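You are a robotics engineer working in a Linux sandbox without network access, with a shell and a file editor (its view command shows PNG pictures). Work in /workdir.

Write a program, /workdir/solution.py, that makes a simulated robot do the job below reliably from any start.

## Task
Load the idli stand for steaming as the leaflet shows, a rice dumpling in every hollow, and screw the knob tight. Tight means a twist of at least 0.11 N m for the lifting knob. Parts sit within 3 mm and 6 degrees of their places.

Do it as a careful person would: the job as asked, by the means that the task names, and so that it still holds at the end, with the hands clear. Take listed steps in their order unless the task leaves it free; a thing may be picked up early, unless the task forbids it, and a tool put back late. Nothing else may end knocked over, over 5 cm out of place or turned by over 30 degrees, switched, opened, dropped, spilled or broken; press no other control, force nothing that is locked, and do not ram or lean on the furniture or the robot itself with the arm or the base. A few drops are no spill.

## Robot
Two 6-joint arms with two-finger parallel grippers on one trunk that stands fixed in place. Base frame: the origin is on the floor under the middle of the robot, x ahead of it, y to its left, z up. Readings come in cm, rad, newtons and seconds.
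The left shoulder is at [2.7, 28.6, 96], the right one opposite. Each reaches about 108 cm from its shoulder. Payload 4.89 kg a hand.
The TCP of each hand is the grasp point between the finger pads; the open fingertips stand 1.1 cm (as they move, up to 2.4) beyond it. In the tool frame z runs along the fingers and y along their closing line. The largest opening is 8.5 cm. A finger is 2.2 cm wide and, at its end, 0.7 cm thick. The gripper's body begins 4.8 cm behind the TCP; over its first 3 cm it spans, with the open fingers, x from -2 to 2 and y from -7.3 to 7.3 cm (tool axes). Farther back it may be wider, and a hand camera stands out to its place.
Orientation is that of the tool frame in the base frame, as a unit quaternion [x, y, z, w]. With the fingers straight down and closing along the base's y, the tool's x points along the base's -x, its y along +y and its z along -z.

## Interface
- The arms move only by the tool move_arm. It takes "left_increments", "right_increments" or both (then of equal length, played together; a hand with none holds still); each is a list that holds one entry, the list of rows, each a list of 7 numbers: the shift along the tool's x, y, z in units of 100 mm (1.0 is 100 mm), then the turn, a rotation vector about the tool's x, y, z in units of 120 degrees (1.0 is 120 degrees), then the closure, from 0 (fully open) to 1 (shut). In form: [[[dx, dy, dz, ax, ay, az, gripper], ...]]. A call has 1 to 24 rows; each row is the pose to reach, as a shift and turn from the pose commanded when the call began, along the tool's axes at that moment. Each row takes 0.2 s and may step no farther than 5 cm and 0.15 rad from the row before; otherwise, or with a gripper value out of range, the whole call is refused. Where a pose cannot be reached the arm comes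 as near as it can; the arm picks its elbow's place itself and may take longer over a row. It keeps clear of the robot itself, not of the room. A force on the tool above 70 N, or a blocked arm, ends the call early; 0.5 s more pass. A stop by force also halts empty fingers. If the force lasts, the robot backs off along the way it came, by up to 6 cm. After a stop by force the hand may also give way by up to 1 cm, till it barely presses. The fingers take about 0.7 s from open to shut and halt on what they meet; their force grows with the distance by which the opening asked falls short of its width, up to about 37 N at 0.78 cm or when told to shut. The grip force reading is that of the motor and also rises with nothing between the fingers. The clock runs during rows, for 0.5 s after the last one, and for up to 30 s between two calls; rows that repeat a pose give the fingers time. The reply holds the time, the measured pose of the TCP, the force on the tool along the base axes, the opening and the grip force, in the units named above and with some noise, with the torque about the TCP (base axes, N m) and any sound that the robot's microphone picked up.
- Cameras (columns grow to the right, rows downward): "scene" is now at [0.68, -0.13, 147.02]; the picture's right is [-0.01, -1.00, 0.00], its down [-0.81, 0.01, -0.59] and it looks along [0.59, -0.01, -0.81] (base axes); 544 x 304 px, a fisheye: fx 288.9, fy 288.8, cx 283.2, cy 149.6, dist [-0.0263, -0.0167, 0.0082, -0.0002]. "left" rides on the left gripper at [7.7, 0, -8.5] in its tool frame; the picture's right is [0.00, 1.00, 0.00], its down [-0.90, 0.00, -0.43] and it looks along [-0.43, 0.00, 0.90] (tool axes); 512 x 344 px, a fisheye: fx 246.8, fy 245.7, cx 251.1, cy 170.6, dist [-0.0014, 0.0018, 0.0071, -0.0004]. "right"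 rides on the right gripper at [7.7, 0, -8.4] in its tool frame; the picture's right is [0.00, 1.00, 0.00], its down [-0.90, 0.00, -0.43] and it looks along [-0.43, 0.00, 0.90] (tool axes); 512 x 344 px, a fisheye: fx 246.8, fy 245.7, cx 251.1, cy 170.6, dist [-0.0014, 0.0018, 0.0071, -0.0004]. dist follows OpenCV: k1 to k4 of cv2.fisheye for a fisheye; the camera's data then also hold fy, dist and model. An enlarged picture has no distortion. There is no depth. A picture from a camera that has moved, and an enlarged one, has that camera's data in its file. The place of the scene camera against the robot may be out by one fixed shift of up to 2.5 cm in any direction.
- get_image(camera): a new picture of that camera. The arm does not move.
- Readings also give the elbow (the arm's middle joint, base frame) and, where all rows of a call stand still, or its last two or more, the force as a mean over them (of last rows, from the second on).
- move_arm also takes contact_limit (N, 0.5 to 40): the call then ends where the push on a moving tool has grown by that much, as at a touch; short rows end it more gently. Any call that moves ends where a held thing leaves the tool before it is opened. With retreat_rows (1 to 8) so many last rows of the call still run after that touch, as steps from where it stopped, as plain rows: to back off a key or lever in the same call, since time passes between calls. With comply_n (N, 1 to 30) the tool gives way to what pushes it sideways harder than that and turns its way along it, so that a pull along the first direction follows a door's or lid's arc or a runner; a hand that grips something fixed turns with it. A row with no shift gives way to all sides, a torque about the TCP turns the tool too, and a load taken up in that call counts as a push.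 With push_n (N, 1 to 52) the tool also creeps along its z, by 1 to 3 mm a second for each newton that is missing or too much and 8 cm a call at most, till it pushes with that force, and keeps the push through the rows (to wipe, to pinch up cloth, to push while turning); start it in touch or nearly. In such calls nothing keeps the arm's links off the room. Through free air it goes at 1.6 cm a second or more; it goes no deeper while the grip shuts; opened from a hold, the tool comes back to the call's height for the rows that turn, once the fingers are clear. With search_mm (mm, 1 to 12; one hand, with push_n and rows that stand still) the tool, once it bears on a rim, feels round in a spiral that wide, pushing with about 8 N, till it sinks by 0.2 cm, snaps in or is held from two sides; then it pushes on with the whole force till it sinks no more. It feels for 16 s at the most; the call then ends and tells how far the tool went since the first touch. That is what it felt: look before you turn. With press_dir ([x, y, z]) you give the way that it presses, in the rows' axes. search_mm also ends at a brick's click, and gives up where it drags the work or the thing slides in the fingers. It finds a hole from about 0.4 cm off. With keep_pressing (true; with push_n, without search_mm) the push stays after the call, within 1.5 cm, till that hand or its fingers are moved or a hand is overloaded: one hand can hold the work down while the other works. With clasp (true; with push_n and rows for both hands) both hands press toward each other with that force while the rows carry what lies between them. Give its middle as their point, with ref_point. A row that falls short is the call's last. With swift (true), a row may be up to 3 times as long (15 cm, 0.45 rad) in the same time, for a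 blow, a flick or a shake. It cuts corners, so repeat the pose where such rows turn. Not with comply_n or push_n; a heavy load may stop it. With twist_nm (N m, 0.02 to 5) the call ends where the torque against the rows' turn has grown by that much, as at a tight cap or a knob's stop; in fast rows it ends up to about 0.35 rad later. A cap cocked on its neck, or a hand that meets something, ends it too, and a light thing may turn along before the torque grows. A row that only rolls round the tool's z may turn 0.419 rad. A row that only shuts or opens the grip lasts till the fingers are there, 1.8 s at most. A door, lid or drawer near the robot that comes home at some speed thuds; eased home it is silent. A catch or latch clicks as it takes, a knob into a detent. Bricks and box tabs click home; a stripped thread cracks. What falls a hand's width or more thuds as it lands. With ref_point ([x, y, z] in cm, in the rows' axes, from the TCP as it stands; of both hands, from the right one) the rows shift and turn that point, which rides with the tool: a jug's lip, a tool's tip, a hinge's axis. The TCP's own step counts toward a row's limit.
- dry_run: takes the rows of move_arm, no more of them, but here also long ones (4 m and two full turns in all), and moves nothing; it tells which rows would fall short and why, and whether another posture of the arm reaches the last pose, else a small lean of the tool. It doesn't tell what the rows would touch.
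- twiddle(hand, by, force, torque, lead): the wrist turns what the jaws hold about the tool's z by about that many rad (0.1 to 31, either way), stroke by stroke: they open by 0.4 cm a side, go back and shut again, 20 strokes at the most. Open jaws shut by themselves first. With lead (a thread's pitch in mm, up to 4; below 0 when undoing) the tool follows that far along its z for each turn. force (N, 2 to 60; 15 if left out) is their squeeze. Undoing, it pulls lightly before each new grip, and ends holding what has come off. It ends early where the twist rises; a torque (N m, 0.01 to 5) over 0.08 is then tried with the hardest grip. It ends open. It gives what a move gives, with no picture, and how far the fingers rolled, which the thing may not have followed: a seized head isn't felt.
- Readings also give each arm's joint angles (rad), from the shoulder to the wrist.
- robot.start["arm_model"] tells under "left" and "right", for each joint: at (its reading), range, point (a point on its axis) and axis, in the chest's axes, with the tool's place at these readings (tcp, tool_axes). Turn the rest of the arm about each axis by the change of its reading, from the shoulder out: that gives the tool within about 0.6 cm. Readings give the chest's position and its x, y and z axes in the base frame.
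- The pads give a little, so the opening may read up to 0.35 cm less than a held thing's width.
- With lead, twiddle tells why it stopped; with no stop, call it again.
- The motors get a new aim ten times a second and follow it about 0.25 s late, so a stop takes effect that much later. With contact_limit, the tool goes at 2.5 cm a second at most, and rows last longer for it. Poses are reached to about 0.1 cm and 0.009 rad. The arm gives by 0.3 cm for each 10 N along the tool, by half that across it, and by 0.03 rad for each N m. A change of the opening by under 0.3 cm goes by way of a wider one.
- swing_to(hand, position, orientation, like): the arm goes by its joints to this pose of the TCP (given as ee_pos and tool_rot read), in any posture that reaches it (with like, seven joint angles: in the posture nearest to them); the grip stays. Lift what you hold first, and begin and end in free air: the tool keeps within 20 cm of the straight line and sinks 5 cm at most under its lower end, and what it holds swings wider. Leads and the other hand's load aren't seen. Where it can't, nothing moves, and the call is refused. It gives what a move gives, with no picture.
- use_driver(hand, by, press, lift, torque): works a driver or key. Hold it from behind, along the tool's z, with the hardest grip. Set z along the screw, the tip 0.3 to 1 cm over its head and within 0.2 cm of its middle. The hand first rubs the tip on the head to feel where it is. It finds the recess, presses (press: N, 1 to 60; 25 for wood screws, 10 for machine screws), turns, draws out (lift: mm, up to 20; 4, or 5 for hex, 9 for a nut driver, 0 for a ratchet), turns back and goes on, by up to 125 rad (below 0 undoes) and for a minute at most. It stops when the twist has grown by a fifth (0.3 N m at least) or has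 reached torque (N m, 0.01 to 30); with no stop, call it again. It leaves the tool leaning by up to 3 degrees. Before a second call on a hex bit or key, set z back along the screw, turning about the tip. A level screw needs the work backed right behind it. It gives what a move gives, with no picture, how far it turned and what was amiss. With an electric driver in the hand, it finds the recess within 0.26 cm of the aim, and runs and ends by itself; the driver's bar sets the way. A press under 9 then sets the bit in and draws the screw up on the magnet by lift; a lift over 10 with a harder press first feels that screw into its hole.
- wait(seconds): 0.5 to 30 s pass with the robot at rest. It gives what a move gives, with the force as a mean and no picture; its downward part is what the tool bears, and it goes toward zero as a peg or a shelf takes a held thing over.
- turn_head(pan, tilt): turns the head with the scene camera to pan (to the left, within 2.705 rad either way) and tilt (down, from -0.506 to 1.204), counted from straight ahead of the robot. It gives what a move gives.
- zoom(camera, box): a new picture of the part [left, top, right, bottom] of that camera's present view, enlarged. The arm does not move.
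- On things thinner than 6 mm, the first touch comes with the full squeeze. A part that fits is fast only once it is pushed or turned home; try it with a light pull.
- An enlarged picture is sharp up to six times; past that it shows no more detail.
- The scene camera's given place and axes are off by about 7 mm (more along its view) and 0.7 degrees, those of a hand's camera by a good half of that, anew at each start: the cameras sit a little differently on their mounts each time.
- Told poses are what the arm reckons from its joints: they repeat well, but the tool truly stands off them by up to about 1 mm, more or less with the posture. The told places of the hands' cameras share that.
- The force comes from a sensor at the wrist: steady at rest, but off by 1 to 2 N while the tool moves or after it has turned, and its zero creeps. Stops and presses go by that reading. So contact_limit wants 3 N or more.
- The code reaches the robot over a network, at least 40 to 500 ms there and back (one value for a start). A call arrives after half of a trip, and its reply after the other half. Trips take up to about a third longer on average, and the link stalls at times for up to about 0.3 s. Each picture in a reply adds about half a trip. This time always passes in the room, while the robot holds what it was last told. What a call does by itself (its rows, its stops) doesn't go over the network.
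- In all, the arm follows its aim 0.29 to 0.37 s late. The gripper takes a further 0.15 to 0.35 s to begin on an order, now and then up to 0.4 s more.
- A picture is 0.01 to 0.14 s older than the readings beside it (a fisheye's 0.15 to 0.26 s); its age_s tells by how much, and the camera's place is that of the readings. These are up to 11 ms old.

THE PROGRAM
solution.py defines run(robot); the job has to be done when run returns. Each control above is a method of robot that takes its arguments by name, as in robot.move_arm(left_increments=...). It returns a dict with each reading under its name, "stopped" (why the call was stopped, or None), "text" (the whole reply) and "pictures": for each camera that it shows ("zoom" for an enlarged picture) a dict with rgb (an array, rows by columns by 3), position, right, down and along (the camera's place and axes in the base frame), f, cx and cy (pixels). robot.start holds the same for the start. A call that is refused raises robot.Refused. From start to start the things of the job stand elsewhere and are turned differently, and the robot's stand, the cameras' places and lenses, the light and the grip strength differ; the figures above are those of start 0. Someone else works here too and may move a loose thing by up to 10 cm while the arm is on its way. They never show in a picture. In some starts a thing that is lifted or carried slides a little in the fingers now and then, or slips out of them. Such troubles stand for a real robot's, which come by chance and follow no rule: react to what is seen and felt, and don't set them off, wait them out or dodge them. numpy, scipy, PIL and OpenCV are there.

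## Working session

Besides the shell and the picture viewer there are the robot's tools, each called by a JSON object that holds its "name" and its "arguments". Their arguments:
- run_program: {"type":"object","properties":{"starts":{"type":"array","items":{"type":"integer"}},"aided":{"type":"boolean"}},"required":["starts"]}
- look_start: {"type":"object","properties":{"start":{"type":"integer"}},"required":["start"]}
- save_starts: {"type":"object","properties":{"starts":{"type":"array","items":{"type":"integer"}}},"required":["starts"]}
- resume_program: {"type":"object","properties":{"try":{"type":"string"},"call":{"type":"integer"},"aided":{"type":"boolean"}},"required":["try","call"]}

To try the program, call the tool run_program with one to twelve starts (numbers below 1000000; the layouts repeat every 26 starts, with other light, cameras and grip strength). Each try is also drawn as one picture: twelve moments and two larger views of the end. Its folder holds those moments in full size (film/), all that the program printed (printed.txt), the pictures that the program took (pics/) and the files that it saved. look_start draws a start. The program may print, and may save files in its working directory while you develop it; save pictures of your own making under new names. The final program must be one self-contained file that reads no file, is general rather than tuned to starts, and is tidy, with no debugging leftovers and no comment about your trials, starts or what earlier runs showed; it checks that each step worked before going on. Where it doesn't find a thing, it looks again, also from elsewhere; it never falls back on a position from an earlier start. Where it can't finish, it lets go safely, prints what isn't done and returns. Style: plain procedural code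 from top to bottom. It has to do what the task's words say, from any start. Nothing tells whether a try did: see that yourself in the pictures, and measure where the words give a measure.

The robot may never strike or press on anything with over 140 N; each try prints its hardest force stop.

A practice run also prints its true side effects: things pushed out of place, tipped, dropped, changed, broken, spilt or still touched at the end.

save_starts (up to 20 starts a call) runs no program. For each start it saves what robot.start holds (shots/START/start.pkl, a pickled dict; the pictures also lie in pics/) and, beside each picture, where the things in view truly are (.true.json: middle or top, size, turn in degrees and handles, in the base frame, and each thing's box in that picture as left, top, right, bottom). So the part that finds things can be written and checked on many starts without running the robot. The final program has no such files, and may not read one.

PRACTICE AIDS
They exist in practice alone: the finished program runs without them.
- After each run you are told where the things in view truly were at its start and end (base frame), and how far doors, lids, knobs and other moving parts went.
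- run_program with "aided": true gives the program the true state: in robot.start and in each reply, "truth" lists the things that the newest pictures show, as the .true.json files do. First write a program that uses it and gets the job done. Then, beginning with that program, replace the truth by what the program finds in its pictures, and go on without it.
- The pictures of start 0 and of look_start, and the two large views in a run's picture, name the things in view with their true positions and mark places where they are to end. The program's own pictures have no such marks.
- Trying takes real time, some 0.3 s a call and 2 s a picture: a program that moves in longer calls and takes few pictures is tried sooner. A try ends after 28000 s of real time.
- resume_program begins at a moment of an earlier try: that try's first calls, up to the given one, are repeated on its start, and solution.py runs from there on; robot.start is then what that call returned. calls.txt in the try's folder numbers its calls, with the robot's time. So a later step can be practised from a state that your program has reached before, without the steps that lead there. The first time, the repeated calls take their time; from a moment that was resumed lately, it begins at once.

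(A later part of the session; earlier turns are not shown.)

```bash
cd /workdir && sed -n 1,520p solution.py
```

```text
"""Load the idli stand in the leaflet's order and screw its knob tight.

Lengths are in cm and angles in rad. A pose is [x, y, z, heading, lean]: the TCP, the
direction in which the fingers point, and how far they lean from straight down. The
closing line of the fingers is always level.
"""
import itertools

import cv2
import numpy as np
from scipy.spatial.transform import Rotation

DEG = np.pi / 180
THIRD = 2 * np.pi / 3

# The table and the parts; heights count from a part's own underside.
TABLE = 74.0
FOOT_R, FOOT_H, COLLAR_H, ROD_R, ROD_H, PITCH_MM = 6.04, 0.85, 1.6, 0.4, 15.1, 1.25
PLATE_R, PLATE_H, FACE_H, HUB_R, BORE_R = 7.75, 2.8, 1.32, 1.05, 0.44
HOLLOW_R, HOLLOW_OUT, NEST_H = 2.45, 4.47, 0.38
SPACER_H = 1.9
KNOB_R, KNOB_H = 1.7, 3.5
BALL_R, BALL_H = 1.76, 1.68
TRAY_SIDE, TRAY_H, TRAY_FLOOR = 20.0, 1.4, 0.4
LEAFLET_DEPTH, LEAFLET_WIDTH, LEAFLET_H = 19.3, 42.0, 26.5
TIER = PLATE_H + SPACER_H

# The round edges of the parts: x, y, radius, height of the near and of the far half, number of points.
CIRCLES = {"foot": [(0, 0, FOOT_R, FOOT_H, FOOT_H, 48)],
           "plate": [(0, 0, PLATE_R, 1.2, 1.5, 48), (0, 0, BORE_R, PLATE_H, 2.55, 12)]
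           + [(HOLLOW_OUT * np.cos(a), HOLLOW_OUT * np.sin(a), HOLLOW_R, FACE_H, FACE_H, 24)
              for a in THIRD * np.arange(3)],
           "spacer": [(0, 0, HUB_R, 1.93, 1.97, 32), (0, 0, BORE_R, 1.8, 1.7, 16)],
           "knob": [(0, 0, 1.64, 1.95, 3.25, 40)]}
CIRCLES["rim"] = CIRCLES["plate"][:1]
SLIDE = np.eye(6)[:2]
SLIDE_AND_TURN = np.diag([1, 1, 0, 0, 0, 0.2])[[0, 1, 5]]
ROCK = np.diag([0.3, 0.3, 0.1, 0.05, 0.05, 0.2])
TUMBLE = np.diag([0.3, 0.3, 0.3, 0.05, 0.05, 0.2])

# The parts that can fall over, as cylinders about their middles (radius, from, to), and how they rest (tilt, height).
DRUMS = {"spacer": [(HUB_R, -0.95, 0.95), (BORE_R, -0.95, 0.95)],
         "knob": [(HUB_R, -1.8, 0.1), (1.66, 0.15, 1.45), (BORE_R, -1.8, 0)]}
RESTS = {"spacer": [(0, 0.95), (90, 1.0)], "knob": [(0, 1.75), (73, 1.5), (90, 1.65), (180, 1.85)]}

# Views from several sides: heading and lean of the hand, slant of the line of sight, camera height.
CALIBRATION_VIEWS = [(-70, 20, 35, 26), (0, 35, 48, 23), (70, 20, 35, 26), (0, 10, 33, 36)]
CLOSE_VIEWS = [(-55, 25, 38, 20), (0, 15, 22, 22), (55, 25, 38, 20)]

# The search: its area and grid, and the radius and height of the round patch that each small part makes.
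AREA_X, AREA_Y, CELL = (57.0, 134.0), (-90.0, 56.0), 0.4
SURVEY_BOXES = {"left": [[190, 10, 380, 200], [50, 65, 240, 255]],
                "right": [[62, 12, 252, 202], [185, 25, 375, 215], [300, 45, 490, 235]]}
SURVEY_SPOTS = {"right": [(74, -22), (100, -20), (100, -50), (74, -50)],
                "left": [(74, 4), (100, 6), (100, 30), (74, 30)]}
FINGERS_ROW = 200
FILLED = 1.03
COUNT = {"plate": 3, "dumpling": 9, "spacer": 2, "knob": 1}
BLOB = {"dumpling": (1.75, 1.7), "spacer": (1.15, 1.1), "knob": (1.65, 2.3)}

# How each part is held: a point of the tool, the height on the part's axis where it goes, and the part's width there.
GRIP = {"foot": (np.array([0, 0, 0.8]), 12.5, 0.8), "plate": (np.array([0.95, 0, 2.37]), 1.58, 2.0),
        "spacer": (np.array([0.95, 0, 2.37]), 0.3, 2.05), "knob": (np.array([0, 0, 1.2]), 2.6, 3.35),
        "dumpling": (np.array([0, 0, 1.4]), BALL_H, 3.5)}
LEANS = {"foot": [25, 30, 35, 40, 45], "plate": [36, 32, 28, 40, 24, 44], "spacer": [27, 22, 32, 38, 44, 50],
         "knob": [15, 8, 22, 30, 38, 44, 50], "dumpling": [22, 15, 28, 8, 34, 40, 46, 52]}
HEADINGS = np.arange(-100, 101, 4) * DEG
HOVER, PLAY, DROP, THREAD_H = 11.0, 0.75, 0.45, 0.7

# Where the knob is dabbed down round the rod's tip (ahead, aside), and its twist in N m, with margins over 0.11.
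DABS = sorted(((0.2 * column + 0.1 * (row % 2), 0.18 * row) for column in range(-4, 5) for row in range(-2, 3)),
              key=lambda dab: np.hypot(dab[0], 1.8 * dab[1]))[:30]
TWIST_AIM, TWIST_LEAST = 0.16, 0.13
PATIENCE = 8

# The arms.
SIDE = {"left": -1, "right": 1}
OTHER = {"left": "right", "right": "left"}
UPPER_ARM, FOREARM, WRIST_OFFSET, WRIST_LINK, TOOL_LENGTH = 42.5, 39.2, 13.4, 10.0, 24.2
FULL_OPENING = 8.5
CAMERA = np.array([7.7, 0, -8.5])
UPRIGHT_REACH = 87.0
REST = {"left": np.array([46.0, 30.0, 114.0, -25 * DEG, 35 * DEG]),
        "right": np.array([47.0, -38.0, 114.0, 10 * DEG, 35 * DEG])}


def wrap(angle, period=2 * np.pi):
    return (angle + period / 2) % period - period / 2


def unit(vectors):
    return vectors / np.linalg.norm(vectors, axis=-1, keepdims=True)


def bearing(angle):
    return np.stack([np.cos(angle), np.sin(angle), np.zeros_like(angle)], -1)


def spokes(count):
    return bearing(np.linspace(0, 2 * np.pi, count, endpoint=False))


def raised(pose, height):
    return pose + np.array([0, 0, height, 0, 0])


def gap(a, b):
    return np.hypot(a[0] - b[0], a[1] - b[1])


# ---------------------------------------------------------------- the arm's geometry

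def axes_of(pose):
    """The tool's x, y and z as columns, for one pose or an array of poses."""
    ch, sh = np.cos(pose[..., 3]), np.sin(pose[..., 3])
    cl, sl = np.cos(pose[..., 4]), np.sin(pose[..., 4])
    return np.stack([np.stack([-ch * cl, -sh * cl, -sl], -1),
                     np.stack([-sh, ch, 0 * ch], -1),
                     np.stack([ch * sl, sh * sl, -cl], -1)], -1)


def poses_at(point, in_tool, headings, leans):
    """All poses with these headings and leans that put a point of the tool on a point of the room."""
    poses = np.array([[0, 0, 0, h, l] for l in np.atleast_1d(leans) for h in np.atleast_1d(headings)], float)
    poses[:, :3] = point - axes_of(poses) @ in_tool
    return poses


def shoulder(hand):
    return np.array([6.0, -42.0 * SIDE[hand], 96.0])


def straight_heading(hand, point):
    """The heading at which the fingers point along the arm."""
    way = point[:2] - shoulder(hand)[:2]
    return np.arctan2(way[1], way[0]) - SIDE[hand] * np.arcsin(WRIST_OFFSET / np.hypot(*way))


def posture(hand, poses):
    """The stretch that the arm has to spare (below 0: out of reach) and its two wrist housings."""
    axes = axes_of(poses)
    along = axes[..., 2]
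    wrist = poses[:, :3] - TOOL_LENGTH * along - shoulder(hand)
    span = np.maximum(np.hypot(wrist[:, 0], wrist[:, 1]), WRIST_OFFSET + 1)
    plane = np.arctan2(wrist[:, 1], wrist[:, 0]) - SIDE[hand] * np.arcsin(WRIST_OFFSET / span)
    normal = bearing(plane + np.pi / 2)
    link = unit(np.cross(along, normal))
    inner = wrist - WRIST_LINK * link
    outer = inner - SIDE[hand] * WRIST_OFFSET * normal
    spare = UPPER_ARM + FOREARM - 0.4 - np.linalg.norm(outer, axis=1)
    roll = np.arccos(np.clip(-np.sum(link * axes[..., 0], 1), -1, 1))
    awkward = (roll > 2.75) | (np.abs(np.sum(along * normal, 1)) > 0.8) | (span < 24)
    return np.where(awkward, -9.0, spare), inner + shoulder(hand), outer + shoulder(hand)


def tip_length(opening):
    """How far the fingertips stand beyond the TCP."""
    return 2.4 - 1.3 * ((opening - 1) / 7.5) ** 2


def hand_balls(opening):
    """The gripper as balls [x, y, z, radius] in the tool frame."""
    half, tip = opening / 2, tip_length(opening)
    finger = [[x, half + 0.35, tip - 0.35, 0.38] for x in (-0.75, 0, 0.75)]
    finger += [[x, half + 0.65, tip - back, 0.72] for x in (-0.45, 0.45) for back in (1.4, 2.2, 3.1)]
    finger += [[0, half + 1.1, tip - 4.4, 1.3], [0, half + 2.2, tip - 5.3, 1.3], [0, half / 2 + 3.8, -5.8, 1.4],
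               [0, 5.0, -8.3, 1.6], [0, 2.3, -8.0, 2.1], [-4.4, 0.8, -9.7, 1.25], [-4.4, 0.8, -11.2, 1.25]]
    finger += [[x, half / 2 + 1.2, -5.0, 0.9] for x in (-1.0, 1.0)]
    finger += [[x, half / 2 + y, z, 0.55] for x in (-1.45, 1.45) for y, z in ((1.3, -4.9), (0.9, -5.7), (0.7, -6.4))]
    body = [[0, 0, -7.6, 2.0], [8.0, 0, -10.2, 2.0], [5.0, 0, -11.6, 1.0], [0, 0, -24.2, 5.0]]
    body += [[0, 0, z, 4.0] for z in (-13.0, -16.0, -20.0)]
    return np.array(finger + [[x, -y, z, r] for x, y, z, r in finger] + body)


def in_box_axes(x, y, box):
    """Distances from the two middle lines of a rectangle [x, y, turn, half depth, half width]."""
    x, y, c, s = x - box[0], y - box[1], np.cos(box[2]), np.sin(box[2])
    return np.abs(c * x + s * y), np.abs(c * y - s * x)


def outside_box(x, y, box):
    ahead, aside = in_box_axes(x, y, box)
    return np.maximum(ahead - box[3], aside - box[4])


def distances(job, points, posts):
    """From each point to the wall, the tray's rim, the leaflet or a post [x, y, radius, top, rounding]."""
    x, y, z = np.moveaxis(points - [0, 0, TABLE], -1, 0)
    least = y - job["wall"]
    for post_x, post_y, radius, top, rounding in posts:
        out, over = np.hypot(x - post_x, y - post_y) - radius, z + TABLE - top
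        outside = np.hypot(np.maximum(out, 0), np.maximum(over, 0))
        least = np.minimum(least, outside + np.minimum(np.maximum(out, over), 0) - rounding)
    if job["tray"] is not None:
        least = np.minimum(least, np.hypot(outside_box(x, y, job["tray"]) + 0.3, np.maximum(z - TRAY_H + 0.4, 0)) - 0.4)
    if job["leaflet"] is not None:
        ahead, aside = in_box_axes(x, y, job["leaflet"])
        slope = unit(np.array([LEAFLET_DEPTH / 2, LEAFLET_H]))
        off_face = ahead * slope[1] - (LEAFLET_H - z) * slope[0]
        past_ridge = np.maximum((z - LEAFLET_H) * slope[1] - ahead * slope[0], 0)
        past_side = np.maximum(aside - LEAFLET_WIDTH / 2, 0)
        least = np.minimum(least, np.sqrt(off_face ** 2 + past_ridge ** 2 + past_side ** 2) - 1)
    return least


def clearance(job, hand, poses, balls, posts):
    """The least gap that the hand's balls and the wrist keep, for each pose."""
    _, inner, outer = posture(hand, poses)
    points = poses[:, None, :3] + np.einsum("nij,kj->nki", axes_of(poses), balls[:, :3])
    points = np.concatenate([points, inner[:, None], outer[:, None], (inner + outer)[:, None] / 2], 1)
    radii = np.concatenate([balls[:, 3], [6.0, 7.0, 5.0]])
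    behind = np.concatenate([balls[:, 2] < -7, [True] * 3])
    least = np.minimum(distances(job, points, posts), np.where(behind, points[..., 2] - TABLE, 99))
    return np.min(least - radii - 0.3 * behind, 1)


def along_path(poses, step, turn=0.12):
    """Poses at even steps along straight legs through the given poses, without the first."""
    legs = []
    for a, b in zip(poses[:-1], poses[1:]):
        count = int(np.ceil(max(np.linalg.norm(b[:3] - a[:3]) / step, np.hypot(*(b[3:] - a[3:])) / turn, 1)))
        legs.append(a + (b - a) * np.linspace(0, 1, count + 1)[1:, None])
    return np.concatenate(legs)


# ---------------------------------------------------------------- moving

def tool_axes(job, hand):
    return Rotation.from_quat(job["now"][hand + "_tool_rot"]).as_matrix()


def pose_of(job, hand):
    axes = tool_axes(job, hand)
    heading = straight_heading(hand, np.array(job["now"][hand + "_ee_pos"]))
    heading += wrap(np.arctan2(-axes[0, 1], axes[1, 1]) - heading)
    lean = np.arctan2(axes[:, 2] @ bearing(heading), -axes[2, 2])
    return np.array([*job["now"][hand + "_ee_pos"], heading, lean])


def send(job, hand, rows, **options):
    rows = [[float(v) for v in row] + [float(job["closure"][hand])] for row in rows]
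    job["now"] = job["robot"].move_arm(**{hand + "_increments": [rows]}, **options)
    return job["now"]["stopped"]


def move(job, hand, poses, step=3.5, **options):
    """Go through the poses on straight legs and come to rest. Gives the reason if the arm was stopped."""
    path = list(along_path([pose_of(job, hand), *poses], step))
    path += [path[-1]] * 2
    place, axes = np.array(job["now"][hand + "_ee_pos"]), tool_axes(job, hand)
    for first in range(0, len(path), 24):
        part = path[first:first + 24]
        rows = [[*(axes.T @ (pose[:3] - place) / 10),
                 *(Rotation.from_matrix(axes.T @ axes_of(pose)).as_rotvec() / THIRD)] for pose in part]
        stopped = send(job, hand, rows, **options)
        if stopped:
            return stopped
        place, axes = part[-1][:3], axes_of(part[-1])
    return None


def set_fingers(job, hand, opening):
    job["closure"][hand] = np.clip(1 - opening / FULL_OPENING, 0, 1)
    send(job, hand, [[0] * 6] * 3)
    return job["now"][hand + "_grip_width"]


# ---------------------------------------------------------------- pictures and outlines

def prepared(raw, tool):
    """A picture with its told camera data and the tool's axes at that time."""
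    logs = np.log(raw["rgb"].astype(np.float32) + 8)
    return {"told": (np.array(raw["position"]), np.array([raw["right"], raw["down"], raw["along"]]).T),
            "tool": tool, "rgb": raw["rgb"].astype(np.float32), "dist": raw.get("dist"),
            "focal": np.array([raw["f"], raw.get("fy", raw["f"])]), "centre": np.array([raw["cx"], raw["cy"]]),
            "colour": np.dstack([logs[..., 0] - logs[..., 1], logs[..., 1] - logs[..., 2], logs[..., 1]])}


def mounted(pic, mount):
    """The picture with the camera's shift and turn on its mount put right."""
    position, axes = pic["told"]
    pic["position"] = position + pic["tool"] @ mount[:3]
    pic["axes"] = Rotation.from_rotvec(pic["tool"] @ mount[3:]).as_matrix() @ axes
    return pic


def project(pic, points):
    local = (points - pic["position"]) @ pic["axes"]
    aside = np.hypot(local[..., 0], local[..., 1]) + 1e-9
    angle = np.minimum(np.arctan2(aside, local[..., 2]), 1.5)
    if pic["dist"] is None:
        bent = np.tan(angle)
    else:
        bent = angle * np.polyval([*pic["dist"][::-1], 1], angle ** 2)
    return local[..., :2] * (bent / aside)[..., None] * pic["focal"] + pic["centre"]


def sample(pic, layer, points):
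    """The values of a layer of the picture where the points appear; nan outside it."""
    pixels = project(pic, points).astype(np.float32).reshape(-1, 2)
    padded = np.pad(pixels, ((0, -len(pixels) % 512), (0, 0))).reshape(-1, 512, 2)
    values = cv2.remap(pic[layer], padded, None, cv2.INTER_LINEAR, borderValue=[np.nan] * 4)
    return values.reshape(padded.size // 2, -1)[:len(pixels)].reshape(points.shape[:-1] + pic[layer].shape[2:])


def round_ways(pic, centres, count):
    """Directions all round the line of sight to each centre."""
    sight = unit(centres - pic["position"])[..., None, :]
    across = unit(np.cross(sight, [0, 0, 1]))
    angles = np.linspace(0, 2 * np.pi, count, endpoint=False)[:, None]
    return np.cos(angles) * across + np.sin(angles) * np.cross(across, sight)


def outline(pic, kind, base, axes):
    """Points on the edges that a part shows, and the ways out across them, square to the line of sight."""
    if kind == "dumpling":
        centre = base + [0, 0, BALL_H]
        ways = round_ways(pic, centre, 32)
        return centre + BALL_R * ways, ways
    eye, points, tangents = (pic["position"] - base) @ axes, [], []
    for x, y, radius, near, far, count in CIRCLES[kind]:
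        out = spokes(count)
        circle = [x, y, 0] + radius * out
        circle[:, 2] = np.where(np.sum(out * (eye - circle), 1) > 0, near, far)
        crisp = (out @ unit(eye * [1, 1, 0]) < 0.3) | (kind != "knob")
        points.append(circle[crisp])
        tangents.append(np.cross([0, 0, 1], out[crisp]))
    points, tangents = np.concatenate(points), np.concatenate(tangents)
    return base + points @ axes.T, unit(np.cross(points - eye, tangents)) @ axes.T


def edge_offsets(pic, points, ways, reach):
    """For each point, how far along its way the strongest edge lies, and how strong it is."""
    steps = np.linspace(-reach, reach, 33)
    lines = points[:, None] + steps[:, None] * ways[:, None]
    values = np.sqrt(sample(pic, "rgb", lines))
    slope = np.nan_to_num(np.linalg.norm(values[:, 4:] - values[:, :-4], axis=2))
    peak = np.argmax(slope, 1)
    top = np.maximum(slope - 0.7 * slope.max(1, keepdims=True), 0) * (np.abs(np.arange(29) - peak[:, None]) <= 3)
    return top @ steps[2:-2] / (top.sum(1) + 1e-9), slope.max(1)


def edge_scores(pic, outlines, steps, enough):
    """For each outline, how much the colour changes across it, from 0 to 1."""
    inner, outer = [np.sqrt(sample(pic, "rgb", outlines + side * steps)) for side in (-1, 1)]
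    return np.nan_to_num(np.minimum(np.linalg.norm(outer - inner, axis=2) / enough, 1)).mean(1)


def solve(design, offsets, weights, tolerance, stiffness=1e-3):
    """Least squares that disregards offsets far from the fit; also gives each one's agreement, 0 to 1."""
    agree = np.ones(len(offsets))
    for width in tolerance * np.array([4, 3, 2, 1.5, 1, 1, 1]):
        weighted = design * (weights * agree)[:, None]
        change = np.linalg.solve(weighted.T @ design + stiffness * np.eye(design.shape[1]), weighted.T @ offsets)
        agree = 1 / (1 + ((offsets - design @ change) / width) ** 2) ** 2
    return change, agree


def fit(pic, kind, base, axes, freedoms, reaches=(0.8, 0.45, 0.3, 0.3)):
    """Move a part till its edges lie on those of the picture, and tell what share of them does.

    Each freedom is a row [shift, turn about the base]; the longer the row, the more readily it is used.
    """
    for reach in reaches:
        points, ways = outline(pic, kind, base, axes)
        offsets, strengths = edge_offsets(pic, points, ways, reach)
        weights = np.minimum(strengths / 1.2, 1)
        design = np.hstack([ways, np.cross(points - base, ways)]) @ freedoms.T
        change, agree = solve(np.column_stack([design, np.full(len(ways), 0.2)]), offsets, weights,
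                              0.03 + reach / 5, 0.1)
        twist = change[:-1] @ freedoms
        base, axes = base + twist[:3], Rotation.from_rotvec(twist[3:]).as_matrix() @ axes
    return base, axes, np.mean(agree * (strengths > 0.35))


def fit_mount(pics, base):
    """The camera's shift and turn on its mount and the foot's place that agree best with all the pictures."""
    mount = np.zeros(6)
    for reach in (1.6, 0.9, 0.5, 0.4, 0.4):
        design, offsets, strengths = [], [], []
        for pic in pics:
            points, ways = outline(mounted(pic, mount), "foot", base, np.eye(3))
            levers = np.cross(points - pic["position"], ways) / 40
            by_mount = -np.hstack([ways @ pic["tool"], levers @ pic["tool"]])
            design.append(np.column_stack([by_mount, ways[:, :2], np.ones(len(ways))]))
            offset, strength = edge_offsets(pic, points, ways, reach)
            offsets.append(offset)
            strengths.append(strength)
        weights = np.minimum(np.concatenate(strengths) / 1.5, 1)
        change, agree = solve(np.vstack(design), np.concatenate(offsets), weights, 0.03 + reach / 5, 0.003)
        mount, base = mount + change[:6] / [1, 1, 1, 40, 40, 40], base + [*change[6:8], 0]
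    return mount, base, (agree * (weights > 0.25)).reshape(len(pics), -1).mean(1).min()


def turned(yaw):
    return Rotation.from_rotvec([0, 0, yaw]).as_matrix()


def yaw_of(axes):
    return np.arctan2(axes[1, 0] - axes[0, 1], axes[0, 0] + axes[1, 1])


def hollows_of(base, axes, height=FACE_H):
    return base + (HOLLOW_OUT * bearing(THIRD * np.arange(3)) + [0, 0, height]) @ axes.T


def turned_to_hollows(pic, base, axes):
    """A plate's axes, turned about its hub so that its hollows are most darkly rimmed."""
    turns = [axes @ turned(yaw) for yaw in np.arange(0, THIRD, 2 * DEG)]
    centres, out = np.array([hollows_of(base, turn) for turn in turns])[:, :, None], spokes(24) @ axes.T
    inner, outer = [sample(pic, "colour", centres + (HOLLOW_R + step) * out)[..., 2] for step in (-0.25, 0.25)]
    return turns[np.argmax(np.nan_to_num(np.clip(outer - inner, -0.04, 0.12)).sum((1, 2)))]


def plate_pose(pic, base):
    """The place, axes and quality of a level plate that lies near base."""
    base = fit(pic, "rim", base, np.eye(3), SLIDE)[0]
    return fit(pic, "plate", base, turned_to_hollows(pic, base, np.eye(3)), SLIDE_AND_TURN, (0.45, 0.3, 0.3))


def drum_edges(kind, axis, sight):
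    """The visible edges of a tilted part about its middle, and the ways across them."""
    across, points, tangents = unit(np.cross(axis, sight)), [], []
    angles = np.linspace(0, 2 * np.pi, 20, endpoint=False)[:, None]
    out = np.cos(angles) * across + np.sin(angles) * np.cross(axis, across)
    for radius, low, high in DRUMS[kind]:
        count = max(int(3 * (high - low) * np.linalg.norm(np.cross(axis, sight))), 1)
        line = np.linspace(low, high, count + 2)[1:-1, None] * axis
        points += [end * axis + radius * out for end in (low, high)] + [line + radius * across, line - radius * across]
        tangents += [np.cross(axis, out), np.cross(axis, out), np.tile(axis, (2 * count, 1))]
    points, tangents = np.concatenate(points), np.concatenate(tangents)
    rays = points[:, None] - np.arange(0.05, 4, 0.1)[:, None] * sight
    along, off = rays @ axis, np.linalg.norm(np.cross(rays, axis), axis=-1)
    inside = [(off < radius - 0.03) & (along > low) & (along < high) for radius, low, high in DRUMS[kind]]
    hidden = np.any(inside, (0, 2))
    return points[~hidden], unit(np.cross(tangents, sight))[~hidden]


def resting_pose(pics, kind, bases):
    """The quality, the place under the middle and the axis of the way of resting that fits the pictures best."""
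    found = []
    for tilt, height in RESTS[kind]:
        for yaw in np.arange(0, 360 if tilt % 180 else 1, 6) * DEG:
            axis, scores = np.sin(tilt * DEG) * bearing(yaw) + [0, 0, np.cos(tilt * DEG)], 0
            centres = bases + [0, 0, height]
            for pic in pics:
                points, ways = drum_edges(kind, axis, unit(centres.mean(0) - pic["position"]))
                scores += edge_scores(pic, centres[:, None] + points, 0.1 * ways, 2.5) / len(pics)
            found.append((scores.max(), bases[np.argmax(scores)], axis))
    return max(found, key=lambda pose: pose[0])


# ---------------------------------------------------------------- finding things on the table

def ramp(values, low, high):
    return np.clip((values - low) / (high - low), 0, 1)


def table_grid(height, step=CELL):
    xs, ys = np.arange(*AREA_X, step), np.arange(*AREA_Y, step)
    return np.stack(np.meshgrid(xs, ys, [TABLE + height], indexing="ij"), -1)[:, :, 0]


def table_colour(pics):
    """The colour of the red table top in this camera's pictures."""
    colours = np.concatenate([sample(pic, "colour", table_grid(0, 1.0)).reshape(-1, 3) for pic in pics])
    return np.median(colours[colours[:, 0] > np.nanmedian(colours[:, 0])], 0)


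def toned(pic, table):
    """Add layers that tell from 0 to 1 how much each pixel looks like steel or like one of the small parts."""
    red, green, light = np.moveaxis(pic["colour"] - table, -1, 0)
    pale = -red / 0.49
    yellow = green + 0.17 * pale
    pic["steel"] = ramp(pale, 0.45, 0.85) * ramp(light, -0.3, 0.1)
    pic["dumpling"] = ramp(pale, 0.45, 0.75) * ramp(light, 0.0, 0.4) * (0.4 + 0.6 * ramp(yellow, 0.01, 0.06))
    pic["spacer"] = ramp(yellow, 0.12, 0.35) * ramp(light, -1.3, -0.8)
    pic["knob"] = ramp(pale, 0.4, 0.7) * (1 - ramp(light, 0.0, 0.3))
    pic["redness"], pic["yellow"] = red + light, yellow
    pic["thing"] = np.maximum(ramp(pale, 0.35, 0.7), pic["spacer"])
    return pic


def covered(pics, layer, points):
    """The least value that the pictures show for the points: bare table in any one view clears a point."""
    return np.nan_to_num(np.fmin.reduce([sample(pic, layer, points) for pic in pics]))


def peaks(scores, points, apart, least, count):
    """The best points, at least so far apart, each with its score."""
    found, scores = [], scores.copy()
    while len(found) < count and scores.size and scores.max() > least:
        best = np.unravel_index(np.argmax(scores), scores.shape)
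        found.append((points[best].copy(), scores[best]))
        scores[np.linalg.norm(points[..., :2] - points[best][:2], axis=-1) < apart] = -1
    return found


def around(point, reach, step):
    """A level grid of points within reach of a point."""
    steps = step * np.arange(-int(reach / step), int(reach / step) + 1)
    shifts = np.stack(np.meshgrid(steps, steps, [0]), -1).reshape(-1, 3)
    return point + shifts[np.linalg.norm(shifts, axis=1) <= reach]


def rim_scores(pic, kind, bases, axes):
    """How much of an edge the picture shows round a plate or the stand's foot at each of these places."""
    radius, height = (PLATE_R, FACE_H) if kind == "plate" else (FOOT_R, FOOT_H)
    out = spokes(40) @ axes.T
    return edge_scores(pic, bases[:, None] + radius * out + height * axes[:, 2], 0.3 * out, 2)


def find_round(pic, kind, base, reach):
    """The place, axes and quality of the plate or the stand's foot that fits best within reach of base."""
    bases = around(base, reach, 0.3)
    poses = [plate_pose(pic, at) if kind == "plate" else fit(pic, kind, at, np.eye(3), SLIDE)
             for at, _ in peaks(rim_scores(pic, kind, bases, np.eye(3)), bases, 1.2, -0.5, 4)]
    return max(poses, key=lambda pose: pose[2])
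```

```bash
cd /workdir && sed -n 520,1000p solution.py
```

```text
def find_leaning(pics, base):
    """The place, axes and quality of a plate near base that may lean on something, from pictures from several sides."""
    bases = np.vstack([around(base + [0, 0, height], 4.6, 0.45) for height in np.arange(0, 4.3, 0.7)])
    starts, poses = [], []
    for axes in Rotation.from_rotvec(around(np.zeros(3), 0.65, 0.16)).as_matrix():
        scores = sum(rim_scores(pic, "plate", bases, axes) for pic in pics)
        starts.append((scores.max(), bases[np.argmax(scores)], axes))
    for _, base, axes in sorted(starts, key=lambda start: -start[0])[:6]:
        for pic in pics * 3:
            base, axes, _ = fit(pic, "rim", base, axes, TUMBLE, (0.6,))
        axes, qualities = turned_to_hollows(pics[1], base, axes), []
        for pic in pics * 4:
            base, axes, quality = fit(pic, "plate", base, axes, TUMBLE, (0.3,))
            qualities.append(quality)
        poses.append((base, axes, np.mean(qualities[-len(pics):])))
    return max(poses, key=lambda pose: pose[2])


def hollow_scores(pic, base, axes, knob=False):
    """For each hollow of a plate, how much it shows a cream ball lit from above; nan where it is hidden."""
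    scores = []
    for nest in hollows_of(base, axes, NEST_H):
        centre = nest + [0, 0, BALL_H]
        rings = centre + BALL_R * np.multiply.outer([0.4, 0.6, 0.8, 1.0], round_ways(pic, centre, 24))
        cream, light = np.percentile(sample(pic, "yellow", rings[:3]), 80), sample(pic, "colour", rings)[..., 2]
        shading = np.median(light[:2, 2:11]) - np.median(light[2:, 16:21])
        roundness = fit(pic, "dumpling", nest, np.eye(3), SLIDE, (0.45, 0.3))[2]
        to_knob = base + np.outer([3.5, 5.5], [0, 0, 1]) - centre
        hidden = knob and np.linalg.norm(np.cross(to_knob, unit(centre - pic["position"])), axis=1).min() < 2.4
        scores.append(np.nan if hidden else 10 * cream + roundness + shading / 4)
    return np.array(scores)


def shape_scores(steel, outside):
    """How well steel ends at a shape's border, and how much of it it fills; outside gives the distance out of it."""
    distance = outside(*np.meshgrid(*[np.arange(-24, 24.01, CELL)] * 2, indexing="ij"))
    zones = [distance < -0.2, (distance < -0.2) & (distance > -2.5), (distance > 0.2) & (distance < 1.6)]
    whole, inner, outer = [cv2.filter2D(steel, -1, zone / zone.sum(), borderType=cv2.BORDER_CONSTANT) for zone in zones]
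    return inner - outer, whole


def find_discs(steel, allowed, radius, least, count):
    """The places where discs best fit a map of the steel on the table."""
    scores = shape_scores(steel, lambda x, y: np.hypot(x, y) - radius)[0] * allowed
    return [place for place, _ in peaks(scores, table_grid(0), 1.7 * radius, least, count)]


def find_box(pics, half_depth, half_width, height):
    grid = table_grid(height)
    steel, found = covered(pics, "steel", grid), []
    for turn in np.arange(-18, 19, 3) * DEG:
        scores, filled = shape_scores(steel, lambda x, y: outside_box(x, y, [0, 0, turn, half_depth, half_width]))
        for at, score in peaks(scores * (filled > 0.77), grid, 1, 0.45, 1):
            found.append((score, [*at[:2], turn, half_depth, half_width]))
    return max(found)[1] if found else None


def find_wall(pics):
    """The y of the table's right edge, which the wall stands close behind."""
    grid = table_grid(0)
    bare = np.mean(1 - covered(pics, "thing", grid)[grid[:, 0, 0] < 105], 0) > 0.5
    runs = np.convolve(bare, np.ones(8), "valid") == 8
    return grid[0, np.argmax(runs), 1]


def blob_scores(pic, kind, centres):
    """How much more a round patch of the part's size looks like the part than its surroundings do."""
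    ways, radius = round_ways(pic, centres, 14), BLOB[kind][0]
    core, inner, outer = [centres[:, None] + share * radius * ways for share in (0.4, 0.85, 1.25)]
    if kind == "knob":
        darker = ramp(sample(pic, "redness", outer) - sample(pic, "redness", inner), 0.05, 0.4)
        return darker.mean(1) * (sample(pic, "thing", core).mean(1) + sample(pic, kind, inner).mean(1)) / 2
    core, inner, outer = [sample(pic, kind, ring).mean(1) for ring in (core, inner, outer)]
    return (core + 2 * inner) / 3 - outer


def on_support(job, points):
    """The points set down on the table, or on the tray's floor where they are over it."""
    points = points.copy()
    points[..., 2] = TABLE
    if job["tray"] is not None:
        points[..., 2] += TRAY_FLOOR * (outside_box(points[..., 0], points[..., 1], job["tray"]) < -0.5)
    return points


def is_free(job, points):
    """Whether each point is over a part of the table that the leaflet, the stand and the known plates leave free."""
    x, y = points[..., 0], points[..., 1]
    free = (y > job["wall"] + 1) & (x > 59) & (x < 120)
    if job["leaflet"] is not None:
        free &= outside_box(x - 8, y, np.add(job["leaflet"], [0, 0, 0, 8, 0])) > 0.8
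    for centre in [thing["base"] for thing in job["things"] if thing["kind"] == "plate"]:
        free &= gap((x, y), centre) > PLATE_R + 0.3
    return free & (gap((x, y), job["stand"]) > (PLATE_R if job["plates"] else FOOT_R + 0.5))


def find_small(pics, kind, bases, count):
    """The likeliest of these places for so many small parts of a kind."""
    bases = bases[covered(pics, "thing", bases + [0, 0, BLOB[kind][1]]) > 0.2]
    if not (len(bases) and count):
        return []
    by_place = {}
    for pic in pics:
        scores = blob_scores(pic, kind, bases + [0, 0, BLOB[kind][1]])
        by_place.setdefault(tuple(pic["position"].round()), []).append(scores)
    scores = np.array([np.fmax.reduce(part) for part in by_place.values()])
    mean = np.nansum(scores, 0) / np.maximum(np.isfinite(scores).sum(0), 1)
    scores = np.nan_to_num(np.fmax.reduce(scores) + 2 * mean) / 3
    return [base for base, _ in peaks(scores, bases, 1.9 * BLOB[kind][0] + 0.2, 0.2, count)]


# ---------------------------------------------------------------- planning

def next_part(job):
    """The leaflet's order: a plate, its three dumplings, then a spacer, or the knob on the third plate."""
    if job["plates"] == job["spacers"]:
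        return "plate"
    if len(job["filled"]) < 3:
        return "dumpling"
    if job["plates"] < 3:
        return "spacer"
    return None if job["knobs"] else "knob"


def used(job, kind):
    """How many parts of a kind are on the stand."""
    return 3 * max(job["plates"] - 1, 0) + len(job["filled"]) if kind == "dumpling" else job[kind + "s"]


def seat(job):
    """Where the underside of the next part on the rod comes to rest; the knob stays up on the thread's start."""
    height = COLLAR_H + PLATE_H * job["plates"] + SPACER_H * job["spacers"] + THREAD_H * (job["plates"] == 3)
    return job["stand"] + [0, 0, height]


def top_plate(job):
    return job["stand"] + [0, 0, COLLAR_H + TIER * (job["plates"] - 1)]


def handy_yaw(job):
    """The turn of a plate that points one hollow at the right arm, so that none lies behind the rod."""
    way = shoulder("right") - job["stand"]
    return np.arctan2(way[1], way[0])


def part_posts(kind, base):
    shapes = {"dumpling": [(0, BALL_H, BALL_R)], "spacer": [(HUB_R, SPACER_H, 0)], "knob": [(KNOB_R, KNOB_H, 0)],
              "plate": [(PLATE_R, 1.5, 0), (HUB_R, PLATE_H, 0)], "foot": [(FOOT_R, FOOT_H, 0), (ROD_R, ROD_H, 0)]}
    return [[base[0], base[1], radius, base[2] + top, rounding] for radius, top, rounding in shapes[kind]]


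def obstacles(job, without=None):
    """Everything round on the table, as posts, but for one loose thing, the stand, its top plate's face or its knob."""
    posts = [post for thing in job["things"] if thing is not without
             for post in part_posts(thing["kind"], thing["base"])]
    if without != "stand":
        posts += part_posts("foot", job["stand"])
    if job["knobs"] and without != "knob":
        posts += part_posts("knob", seat(job))
    if job["plates"] and without != "stand":
        posts += part_posts("plate", top_plate(job) - [0, 0, 1.2 * (without == "face")])[:1]
        for nest in hollows_of(top_plate(job), turned(job["yaw"]), NEST_H)[sorted(job["filled"])]:
            posts += part_posts("dumpling", nest)
    return posts


def opening_for(kind):
    return GRIP[kind][2] + 2 * PLAY


def grip_poses(kind, base, headings, leans):
    return poses_at(base + [0, 0, GRIP[kind][1]], GRIP[kind][0], headings, leans)


def grip_scores(job, hand, kind, poses, rise, posts):
    """How well the open hand can go down to each grip from a height and shut; over 0 if it can."""
    spare = np.minimum(posture(hand, poses)[0], posture(hand, raised(poses, rise))[0])
    scores = np.full(len(poses), -9.0)
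    reached = np.flatnonzero(spare > 0.3)
    if len(reached):
        poses, balls = poses[reached], hand_balls(opening_for(kind))
        room = np.min([clearance(job, hand, raised(poses, height), balls, posts) for height in (0, 2, 5, 8, rise)]
                      + [clearance(job, hand, poses, hand_balls(GRIP[kind][2]), posts) + 0.2], 0)
        scores[reached] = np.where(room > 0.05, 1 + np.minimum(room, 0.7), room - 0.05) - 0.1 / spare[reached]
    return scores


def rate_grips(job, hand, kind, base, rise, leans, posts):
    """Grips on a part for each lean and heading, with their scores; those that strain the arm least are preferred."""
    poses = grip_poses(kind, base, straight_heading(hand, base) + HEADINGS, leans)
    scores = grip_scores(job, hand, kind, poses, rise, posts).reshape(len(leans), -1)
    dislike = 0.02 * np.arange(len(leans)) + np.maximum(leans - 38 * DEG, 0)
    return poses.reshape(len(leans), -1, 5), scores - 0.12 * np.abs(HEADINGS) - dislike[:, None]


def rise_over_rod(base):
    """How far over its place a part must be for it and the fingertips to clear the rod."""
    return TABLE + ROD_H + 1.3 - base[2]


def plan_transfer(job, hand, kind, thing, target, turn=None):
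    """The best grip at a thing and at its target, at one lean, with its score (over 0: it can be done).

    With turn, the heading is to change by that much, give or take thirds of a circle.
    """
    leans = np.array(LEANS[kind]) * DEG
    picks, pick_scores = rate_grips(job, hand, kind, thing["base"], HOVER, leans, obstacles(job, thing))
    puts, put_scores = rate_grips(job, hand, kind, target, rise_over_rod(target), leans, obstacles(job, "face"))
    a, b = pick_scores[:, :, None], put_scores[:, None]
    scores = 0.8 * np.minimum(a, b) + 0.1 * (a + b)
    if turn is not None:
        left = np.abs(wrap(turn - puts[:, None, :, 3] + picks[:, :, None, 3], THIRD))
        scores = scores * np.where(scores > 0, np.where(left < 2.1 * DEG, 1, 0.4 - 0.3 * left), 1)
    lean, pick, put = np.unravel_index(np.argmax(scores), scores.shape)
    return scores[lean, pick, put], picks[lean, pick], puts[lean, put]


def rate_low_grips(job, hand, thing, spot, step):
    """Grips of many headings and leans with the fingertips' lowest corner just over a spot, and their scores."""
    straight = straight_heading(hand, spot)
    headings = step * (np.round(straight / step) + np.arange(-int(2.6 / step), int(2.6 / step) + 1))
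    poses = poses_at(spot, np.array([0, 0, 2.3]), headings, np.arange(-60, 51, 5) * DEG)
    poses[:, 2] += 0.2 + 1.1 * np.abs(np.sin(poses[:, 4]))
    scores = grip_scores(job, hand, thing["kind"], poses, HOVER, obstacles(job, thing))
    dislike = 0.15 * np.abs(poses[:, 3] - straight) + 0.3 * poses[:, 4] ** 2
    return poses, np.where(scores > 0, scores, 5 * scores - 2) - dislike


def plan_righting(job, hand, thing, axis):
    """The score, the hand and the grips for putting a fallen part upright on a free spot, or else laying it there."""
    picks, here = rate_low_grips(job, hand, thing, thing["base"], 6 * DEG)
    across = np.abs(axes_of(picks)[..., 1] @ axis)
    here[(across > 0.05) & (across < 0.998)] = -99
    spots = table_grid(0, 1.0)
    x, y = spots[..., 0], spots[..., 1]
    spots = on_support(job, spots[(x > 65) & (x < 90) & (y < 12) & (gap((x, y), thing["base"]) > 6)])
    merits = np.minimum(distances(job, spots, obstacles(job, thing)), 8) - 0.15 * gap(spots.T, shoulder(hand))
    rated = [rate_low_grips(job, hand, thing, spot, 15 * DEG) for spot, _ in peaks(merits + 30, spots, 9, 0, 3)]
    puts, there = map(np.concatenate, zip(*rated))
    outward, upward = [axis @ axes_of(picks) @ axes_of(puts)[:, row].T for row in (0, 2)]
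    if thing["kind"] == "spacer":
        outward, upward = -np.abs(outward), np.abs(upward)
    tilt = np.arccos(np.clip(upward, -1, 1))
    scores = here[:, None] + there - np.minimum(4 * tilt, 1.9 + 2 * np.abs(tilt - np.pi / 2) + 0.4 * outward)
    pick, put = np.unravel_index(np.argmax(scores), scores.shape)
    return scores[pick, put], hand, picks[pick], puts[put]


def plan_lifting(job, hand, thing):
    """The score, the hand and the grip for a leaning plate's hub, and the lean that makes the plate level."""
    axis, plans = thing["axes"][:, 2], []
    for heading, lean in itertools.product(straight_heading(hand, thing["base"]) + HEADINGS, LEANS["plate"]):
        pitch, roll = np.arcsin(bearing(heading + np.array([0, np.pi / 2])) @ axis)
        hub = thing["base"] + GRIP["plate"][1] * axis + [0, 0, 0.1 + 2.4 * abs(roll)]
        pick = poses_at(hub, GRIP["plate"][0], heading, lean * DEG - pitch)
        score = grip_scores(job, hand, "plate", pick, HOVER, obstacles(job, thing))[0]
        plans.append((score * np.exp(-3 * abs(roll) - 0.01 * abs(lean - 32)), hand, pick[0], lean * DEG))
    return max(plans, key=lambda plan: plan[0])


def load_balls(kind, lean):
    """The part in the hand as balls in the tool frame."""
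    balls = {"dumpling": [[0, 0, BALL_H, BALL_R]], "spacer": [[0, 0, 1.0, 1.3]], "knob": [[0, 0, 1.8, 1.9]]}.get(kind)
    if balls is None:
        balls = [[*(share * (PLATE_R - 0.7) * out + [0, 0, 0.8]), 0.9] for out in spokes(24) for share in (0.5, 1)]
    balls = np.array(balls, float)
    balls[:, :3] = GRIP[kind][0] + (balls[:, :3] - [0, 0, GRIP[kind][1]]) @ axes_of(np.array([0, 0, 0, 0, lean]))
    return balls


def plan_way(job, hand, start, goal, balls, posts):
    """A clear way between two poses. By choice it is low at the lower end and level for some way at the higher one."""
    low, high = sorted([start, goal], key=lambda pose: pose[2])
    corner = high + (low - high) * min(20 / (gap(low, high) + 1e-6), 1)
    corner[2] = high[2]
    bends = np.array([corner, (corner + high) / 2][::1 if low is start else -1])
    needed = min(1.5, *clearance(job, hand, np.array([start, goal]), balls, posts)) - 0.1
    chance = np.random.default_rng(0)
    for spread in np.linspace(0, 1, 600):
        way = bends + spread * (chance.normal(size=(2, 5)) * [12, 12, 7, 0.4, 0.15] + [-8, 0, 3, 0, 0])
        path = along_path([start, *way, goal], 1.5)
        if (way[:, 2].min() >= low[2] and way[:, 0].min() > 40 and posture(hand, path)[0].min() > 0
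                and clearance(job, hand, path, balls, posts).min() > needed):
            return [*way, goal]
    raise RuntimeError(f"there is no clear way for the {hand} hand")


def stand_spot(job):
    """The nearest free spot where both arms reach the stand and one can turn the knob; at best its own place."""
    spots = np.vstack([job["stand"], table_grid(0, 0.5).reshape(-1, 3)])
    left, right = [gap(spots.T, shoulder(hand)) for hand in ("left", "right")]
    strain = np.maximum(left - 100, 0) + np.maximum(right - 92, 0)
    margin = np.min([104.5 - left, 96 - right, UPRIGHT_REACH - np.minimum(left, right), spots[:, 0] - 68], 0)
    if margin[0] > -0.6:
        return spots[0]
    room, shift = distances(job, spots, obstacles(job, "stand")), gap(spots.T, job["stand"])
    cost = shift + 3 * np.maximum(shift - 4.3, 0) + 1.5 * strain + 3 * np.maximum(PLATE_R + 2.2 - room, 0)
    return spots[np.argmin(np.where((margin > 0) & (room > PLATE_R + 0.3), cost, np.inf))]


# ---------------------------------------------------------------- looking about

def look(job, hand, box=None):
    """A picture from a hand's camera, whole or a box of it enlarged."""
    if box is None:
        raw = job["robot"].get_image(camera=hand)["pictures"][hand]
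    else:
        raw = job["robot"].zoom(camera=hand, box=box)["pictures"]["zoom"]
    pic = mounted(prepared(raw, tool_axes(job, hand)), job["mount"][hand])
    return toned(pic, job["table"][hand]) if hand in job["table"] else pic


def holding(job):
    return job["held"] is not None and abs(job["now"][job["hand"] + "_grip_width"] - GRIP[job["held"]][2]) < 0.35


def go(job, hand, poses):
    """Move through free air."""
    stopped = move(job, hand, poses)
    if job["held"] and not holding(job):
        raise RuntimeError(f"the {job['held']} slipped out of the fingers")
    if stopped:
        raise RuntimeError(f"the {hand} hand was stopped on its way")


def travel(job, hand, goal):
    """Take the hand and its load to a pose on a clear way."""
    start, balls = pose_of(job, hand), hand_balls(job["now"][hand + "_grip_width"])
    if gap(start, goal) < 0.3 and np.abs(start - goal)[2:].max() < 0.2:
        return
    if job["held"] and hand == job["hand"]:
        balls = np.vstack([balls, load_balls(job["held"], goal[4])])
    go(job, hand, plan_way(job, hand, start, goal, balls, obstacles(job)))


def take_over(job, hand):
    """Make room for this hand, and go by its own measure of the stand."""
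    travel(job, OTHER[hand], REST[OTHER[hand]])
    job["stand"] = job["axis"].get(hand, job["stand"])


def view(job, hand, target, aside, lean, slant, height):
    """A picture of a target from that side, slant (in degrees) and height, or from as near to there as the arm gets."""
    balls, posts = hand_balls(FULL_OPENING), obstacles(job)
    for easing in np.linspace(0, 1, 21):
        heading = straight_heading(hand, target) + aside * DEG * (1 - easing)
        eye = target + [0, 0, height] - bearing(heading) * height * np.tan((slant + easing * (58 - slant)) * DEG)
        pose = poses_at(eye, CAMERA, heading, (lean + easing * (40 - lean)) * DEG)
        if posture(hand, pose)[0][0] > 1 and clearance(job, hand, pose, balls, posts)[0] > 2:
            travel(job, hand, pose[0])
            break
    return look(job, hand)


def stand_is_at(job, base, share=1.0):
    shift = share * (base - job["stand"]) * [1, 1, 0]
    job["stand"] = job["stand"] + shift
    job["axis"] = {hand: axis + shift for hand, axis in job["axis"].items()}


def nearer_hand(job, base):
    """Hand the work over to the calibrated hand that is nearer to a place."""
    hand = min(job["axis"], key=lambda hand: gap(shoulder(hand), base))
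    take_over(job, hand)
    return hand


def note(job, kind, base, axes, doubt=0):
    """List a loose part. A place where one was sought in vain is doubted."""
    doubt += sum(gap(base, place) < 1.5 for place in job["missed"][kind])
    job["things"].append({"kind": kind, "base": base, "axes": axes, "doubt": doubt})


def note_plates(job, pics, loose):
    """List the loose plates. Unless all plainly lie flat, each patch of steel is looked at from three sides."""
    grid = table_grid(1.6)
    steel, allowed = covered(pics, "steel", grid), is_free(job, grid)
    poses = [max((plate_pose(pic, place) for pic in pics), key=lambda pose: pose[2])
             for place in find_discs(steel, allowed, PLATE_R, 0.55, loose)]
    if sum(quality > 0.4 for _, _, quality in poses) == loose and not job["missed"]["plate"]:
        for base, axes, _ in poses:
            note(job, "plate", base, axes)
        return
    if job["tray"] is not None:
        steel *= outside_box(grid[..., 0], grid[..., 1], job["tray"]) > 0.5
    for _ in range(loose + 3):
        places = find_discs(steel * is_free(job, grid), allowed, PLATE_R, 0.1, 1)
        if not places or len(job["things"]) == loose:
            return
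        hand = nearer_hand(job, places[0])
        base, axes, quality = find_leaning([view(job, hand, places[0], *side) for side in CLOSE_VIEWS], places[0])
        allowed &= gap((grid[..., 0], grid[..., 1]), places[0]) > 4
        if axes[2, 2] > np.cos(2.5 * DEG) and base[2] < TABLE + 0.35:
            base[2] = TABLE
        if quality > 0.33 and all(gap(base, other["base"]) > 1.5 for other in job["things"]):
            note(job, "plate", base, axes)


def take_stock(job, pics):
    """Note where the leaflet, the tray and the loose parts are."""
    job["leaflet"] = find_box(pics, LEAFLET_DEPTH / 2, LEAFLET_WIDTH / 2, 0) or job["leaflet"]
    job["tray"], job["things"] = find_box(pics, TRAY_SIDE / 2, TRAY_SIDE / 2, 1.0) or job["tray"], []
    note_plates(job, pics, COUNT["plate"] - job["plates"])
    bases = on_support(job, table_grid(0, 0.3))
    bases = bases[is_free(job, bases) & (bases[..., 1] < 38)]
    for kind in BLOB:
        loose = COUNT[kind] - used(job, kind)
        for rank, base in enumerate(find_small(pics, kind, bases, loose and loose + len(job["missed"][kind]))):
            note(job, kind, base, np.eye(3), 0.5 * (rank >= loose))


def close_pictures(job):
    """Pictures of all parts of the table from above, with the fingers blanked out."""
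    pics = []
    for hand, spots in SURVEY_SPOTS.items():
        take_over(job, hand)
        for spot in spots:
            pic = view(job, hand, np.array([*spot, TABLE]), 0, 18, 25, 33)
            pic["rgb"][FINGERS_ROW:] = pic["colour"][FINGERS_ROW:] = np.nan
            pics.append(toned(pic, job["table"][hand]))
    return pics


def first_look(job):
    """Enlarged pictures from the hands' places of rest; they tell the table's colour, the wall and the leaflet."""
    for hand in SIDE:
        go(job, hand, [raised(pose_of(job, hand), 5), REST[hand]])
    pics = {hand: [look(job, hand, box) for box in SURVEY_BOXES[hand]] for hand in SIDE}
    job["table"] = {hand: table_colour(pics[hand]) for hand in SIDE}
    right, left = [[toned(pic, job["table"][hand]) for pic in pics[hand]] for hand in ("right", "left")]
    job["wall"], job["leaflet"] = find_wall(right), find_box(right + left, LEAFLET_DEPTH / 2, LEAFLET_WIDTH / 2, 0)
    return right + left


def find_stand(job, pics):
    """Find the bare stand by its foot. Each picture is searched alone, as uncalibrated cameras disagree."""
    for pic in pics:
        found = find_discs(covered([pic], "steel", table_grid(FOOT_H)), 1, FOOT_R, 0.8, 1)
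        if found:
            job["stand"] = job["origin"] = found[0]
            return
    raise RuntimeError("the stand was not found")


def calibrate(job, hand):
    """Find how the hand's camera sits on its mount, and the stand's axis, from views of the foot from several sides."""
    take_over(job, hand)
    pics = {}
    for side in CALIBRATION_VIEWS * 3:
        pics[side] = view(job, hand, job["stand"], *side)
        base, _, quality = find_round(pics[side], "foot", job["stand"], 11)
        if quality > 0.45 and gap(base, job["stand"]) > 2:
            stand_is_at(job, base)
            pics = {}
        if len(pics) == len(CALIBRATION_VIEWS):
            mount, base, quality = fit_mount(list(pics.values()), job["stand"])
            if quality > 0.55 and np.abs(mount[:3]).max() < 2:
                job["mount"][hand], job["axis"][hand], job["stand"] = mount, base, base
                return
    raise RuntimeError("the stand's foot could not be measured")


def measure(job, pic, thing):
    """Set a loose thing's place from a close picture. Tells whether it is there."""
    kind = thing["kind"]
    if kind == "plate":
        base, axes, quality = find_round(pic, kind, thing["base"], 2)
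    else:
        found = find_small([pic], kind, on_support(job, around(thing["base"], 2, 0.125)), 1)
        if not found:
            return False
        starts, reaches = (around(found[0], 1.6, 0.3), (0.3, 0.3)) if kind == "spacer" else (found, (0.6, 0.4, 0.3))
        base, axes, quality = max((fit(pic, kind, at, np.eye(3), SLIDE, reaches) for at in starts),
                                  key=lambda pose: pose[2])
    there = quality > (0.6 if kind == "spacer" else 0.42)
    if there:
        thing.update(base=base, axes=axes)
    return there
```

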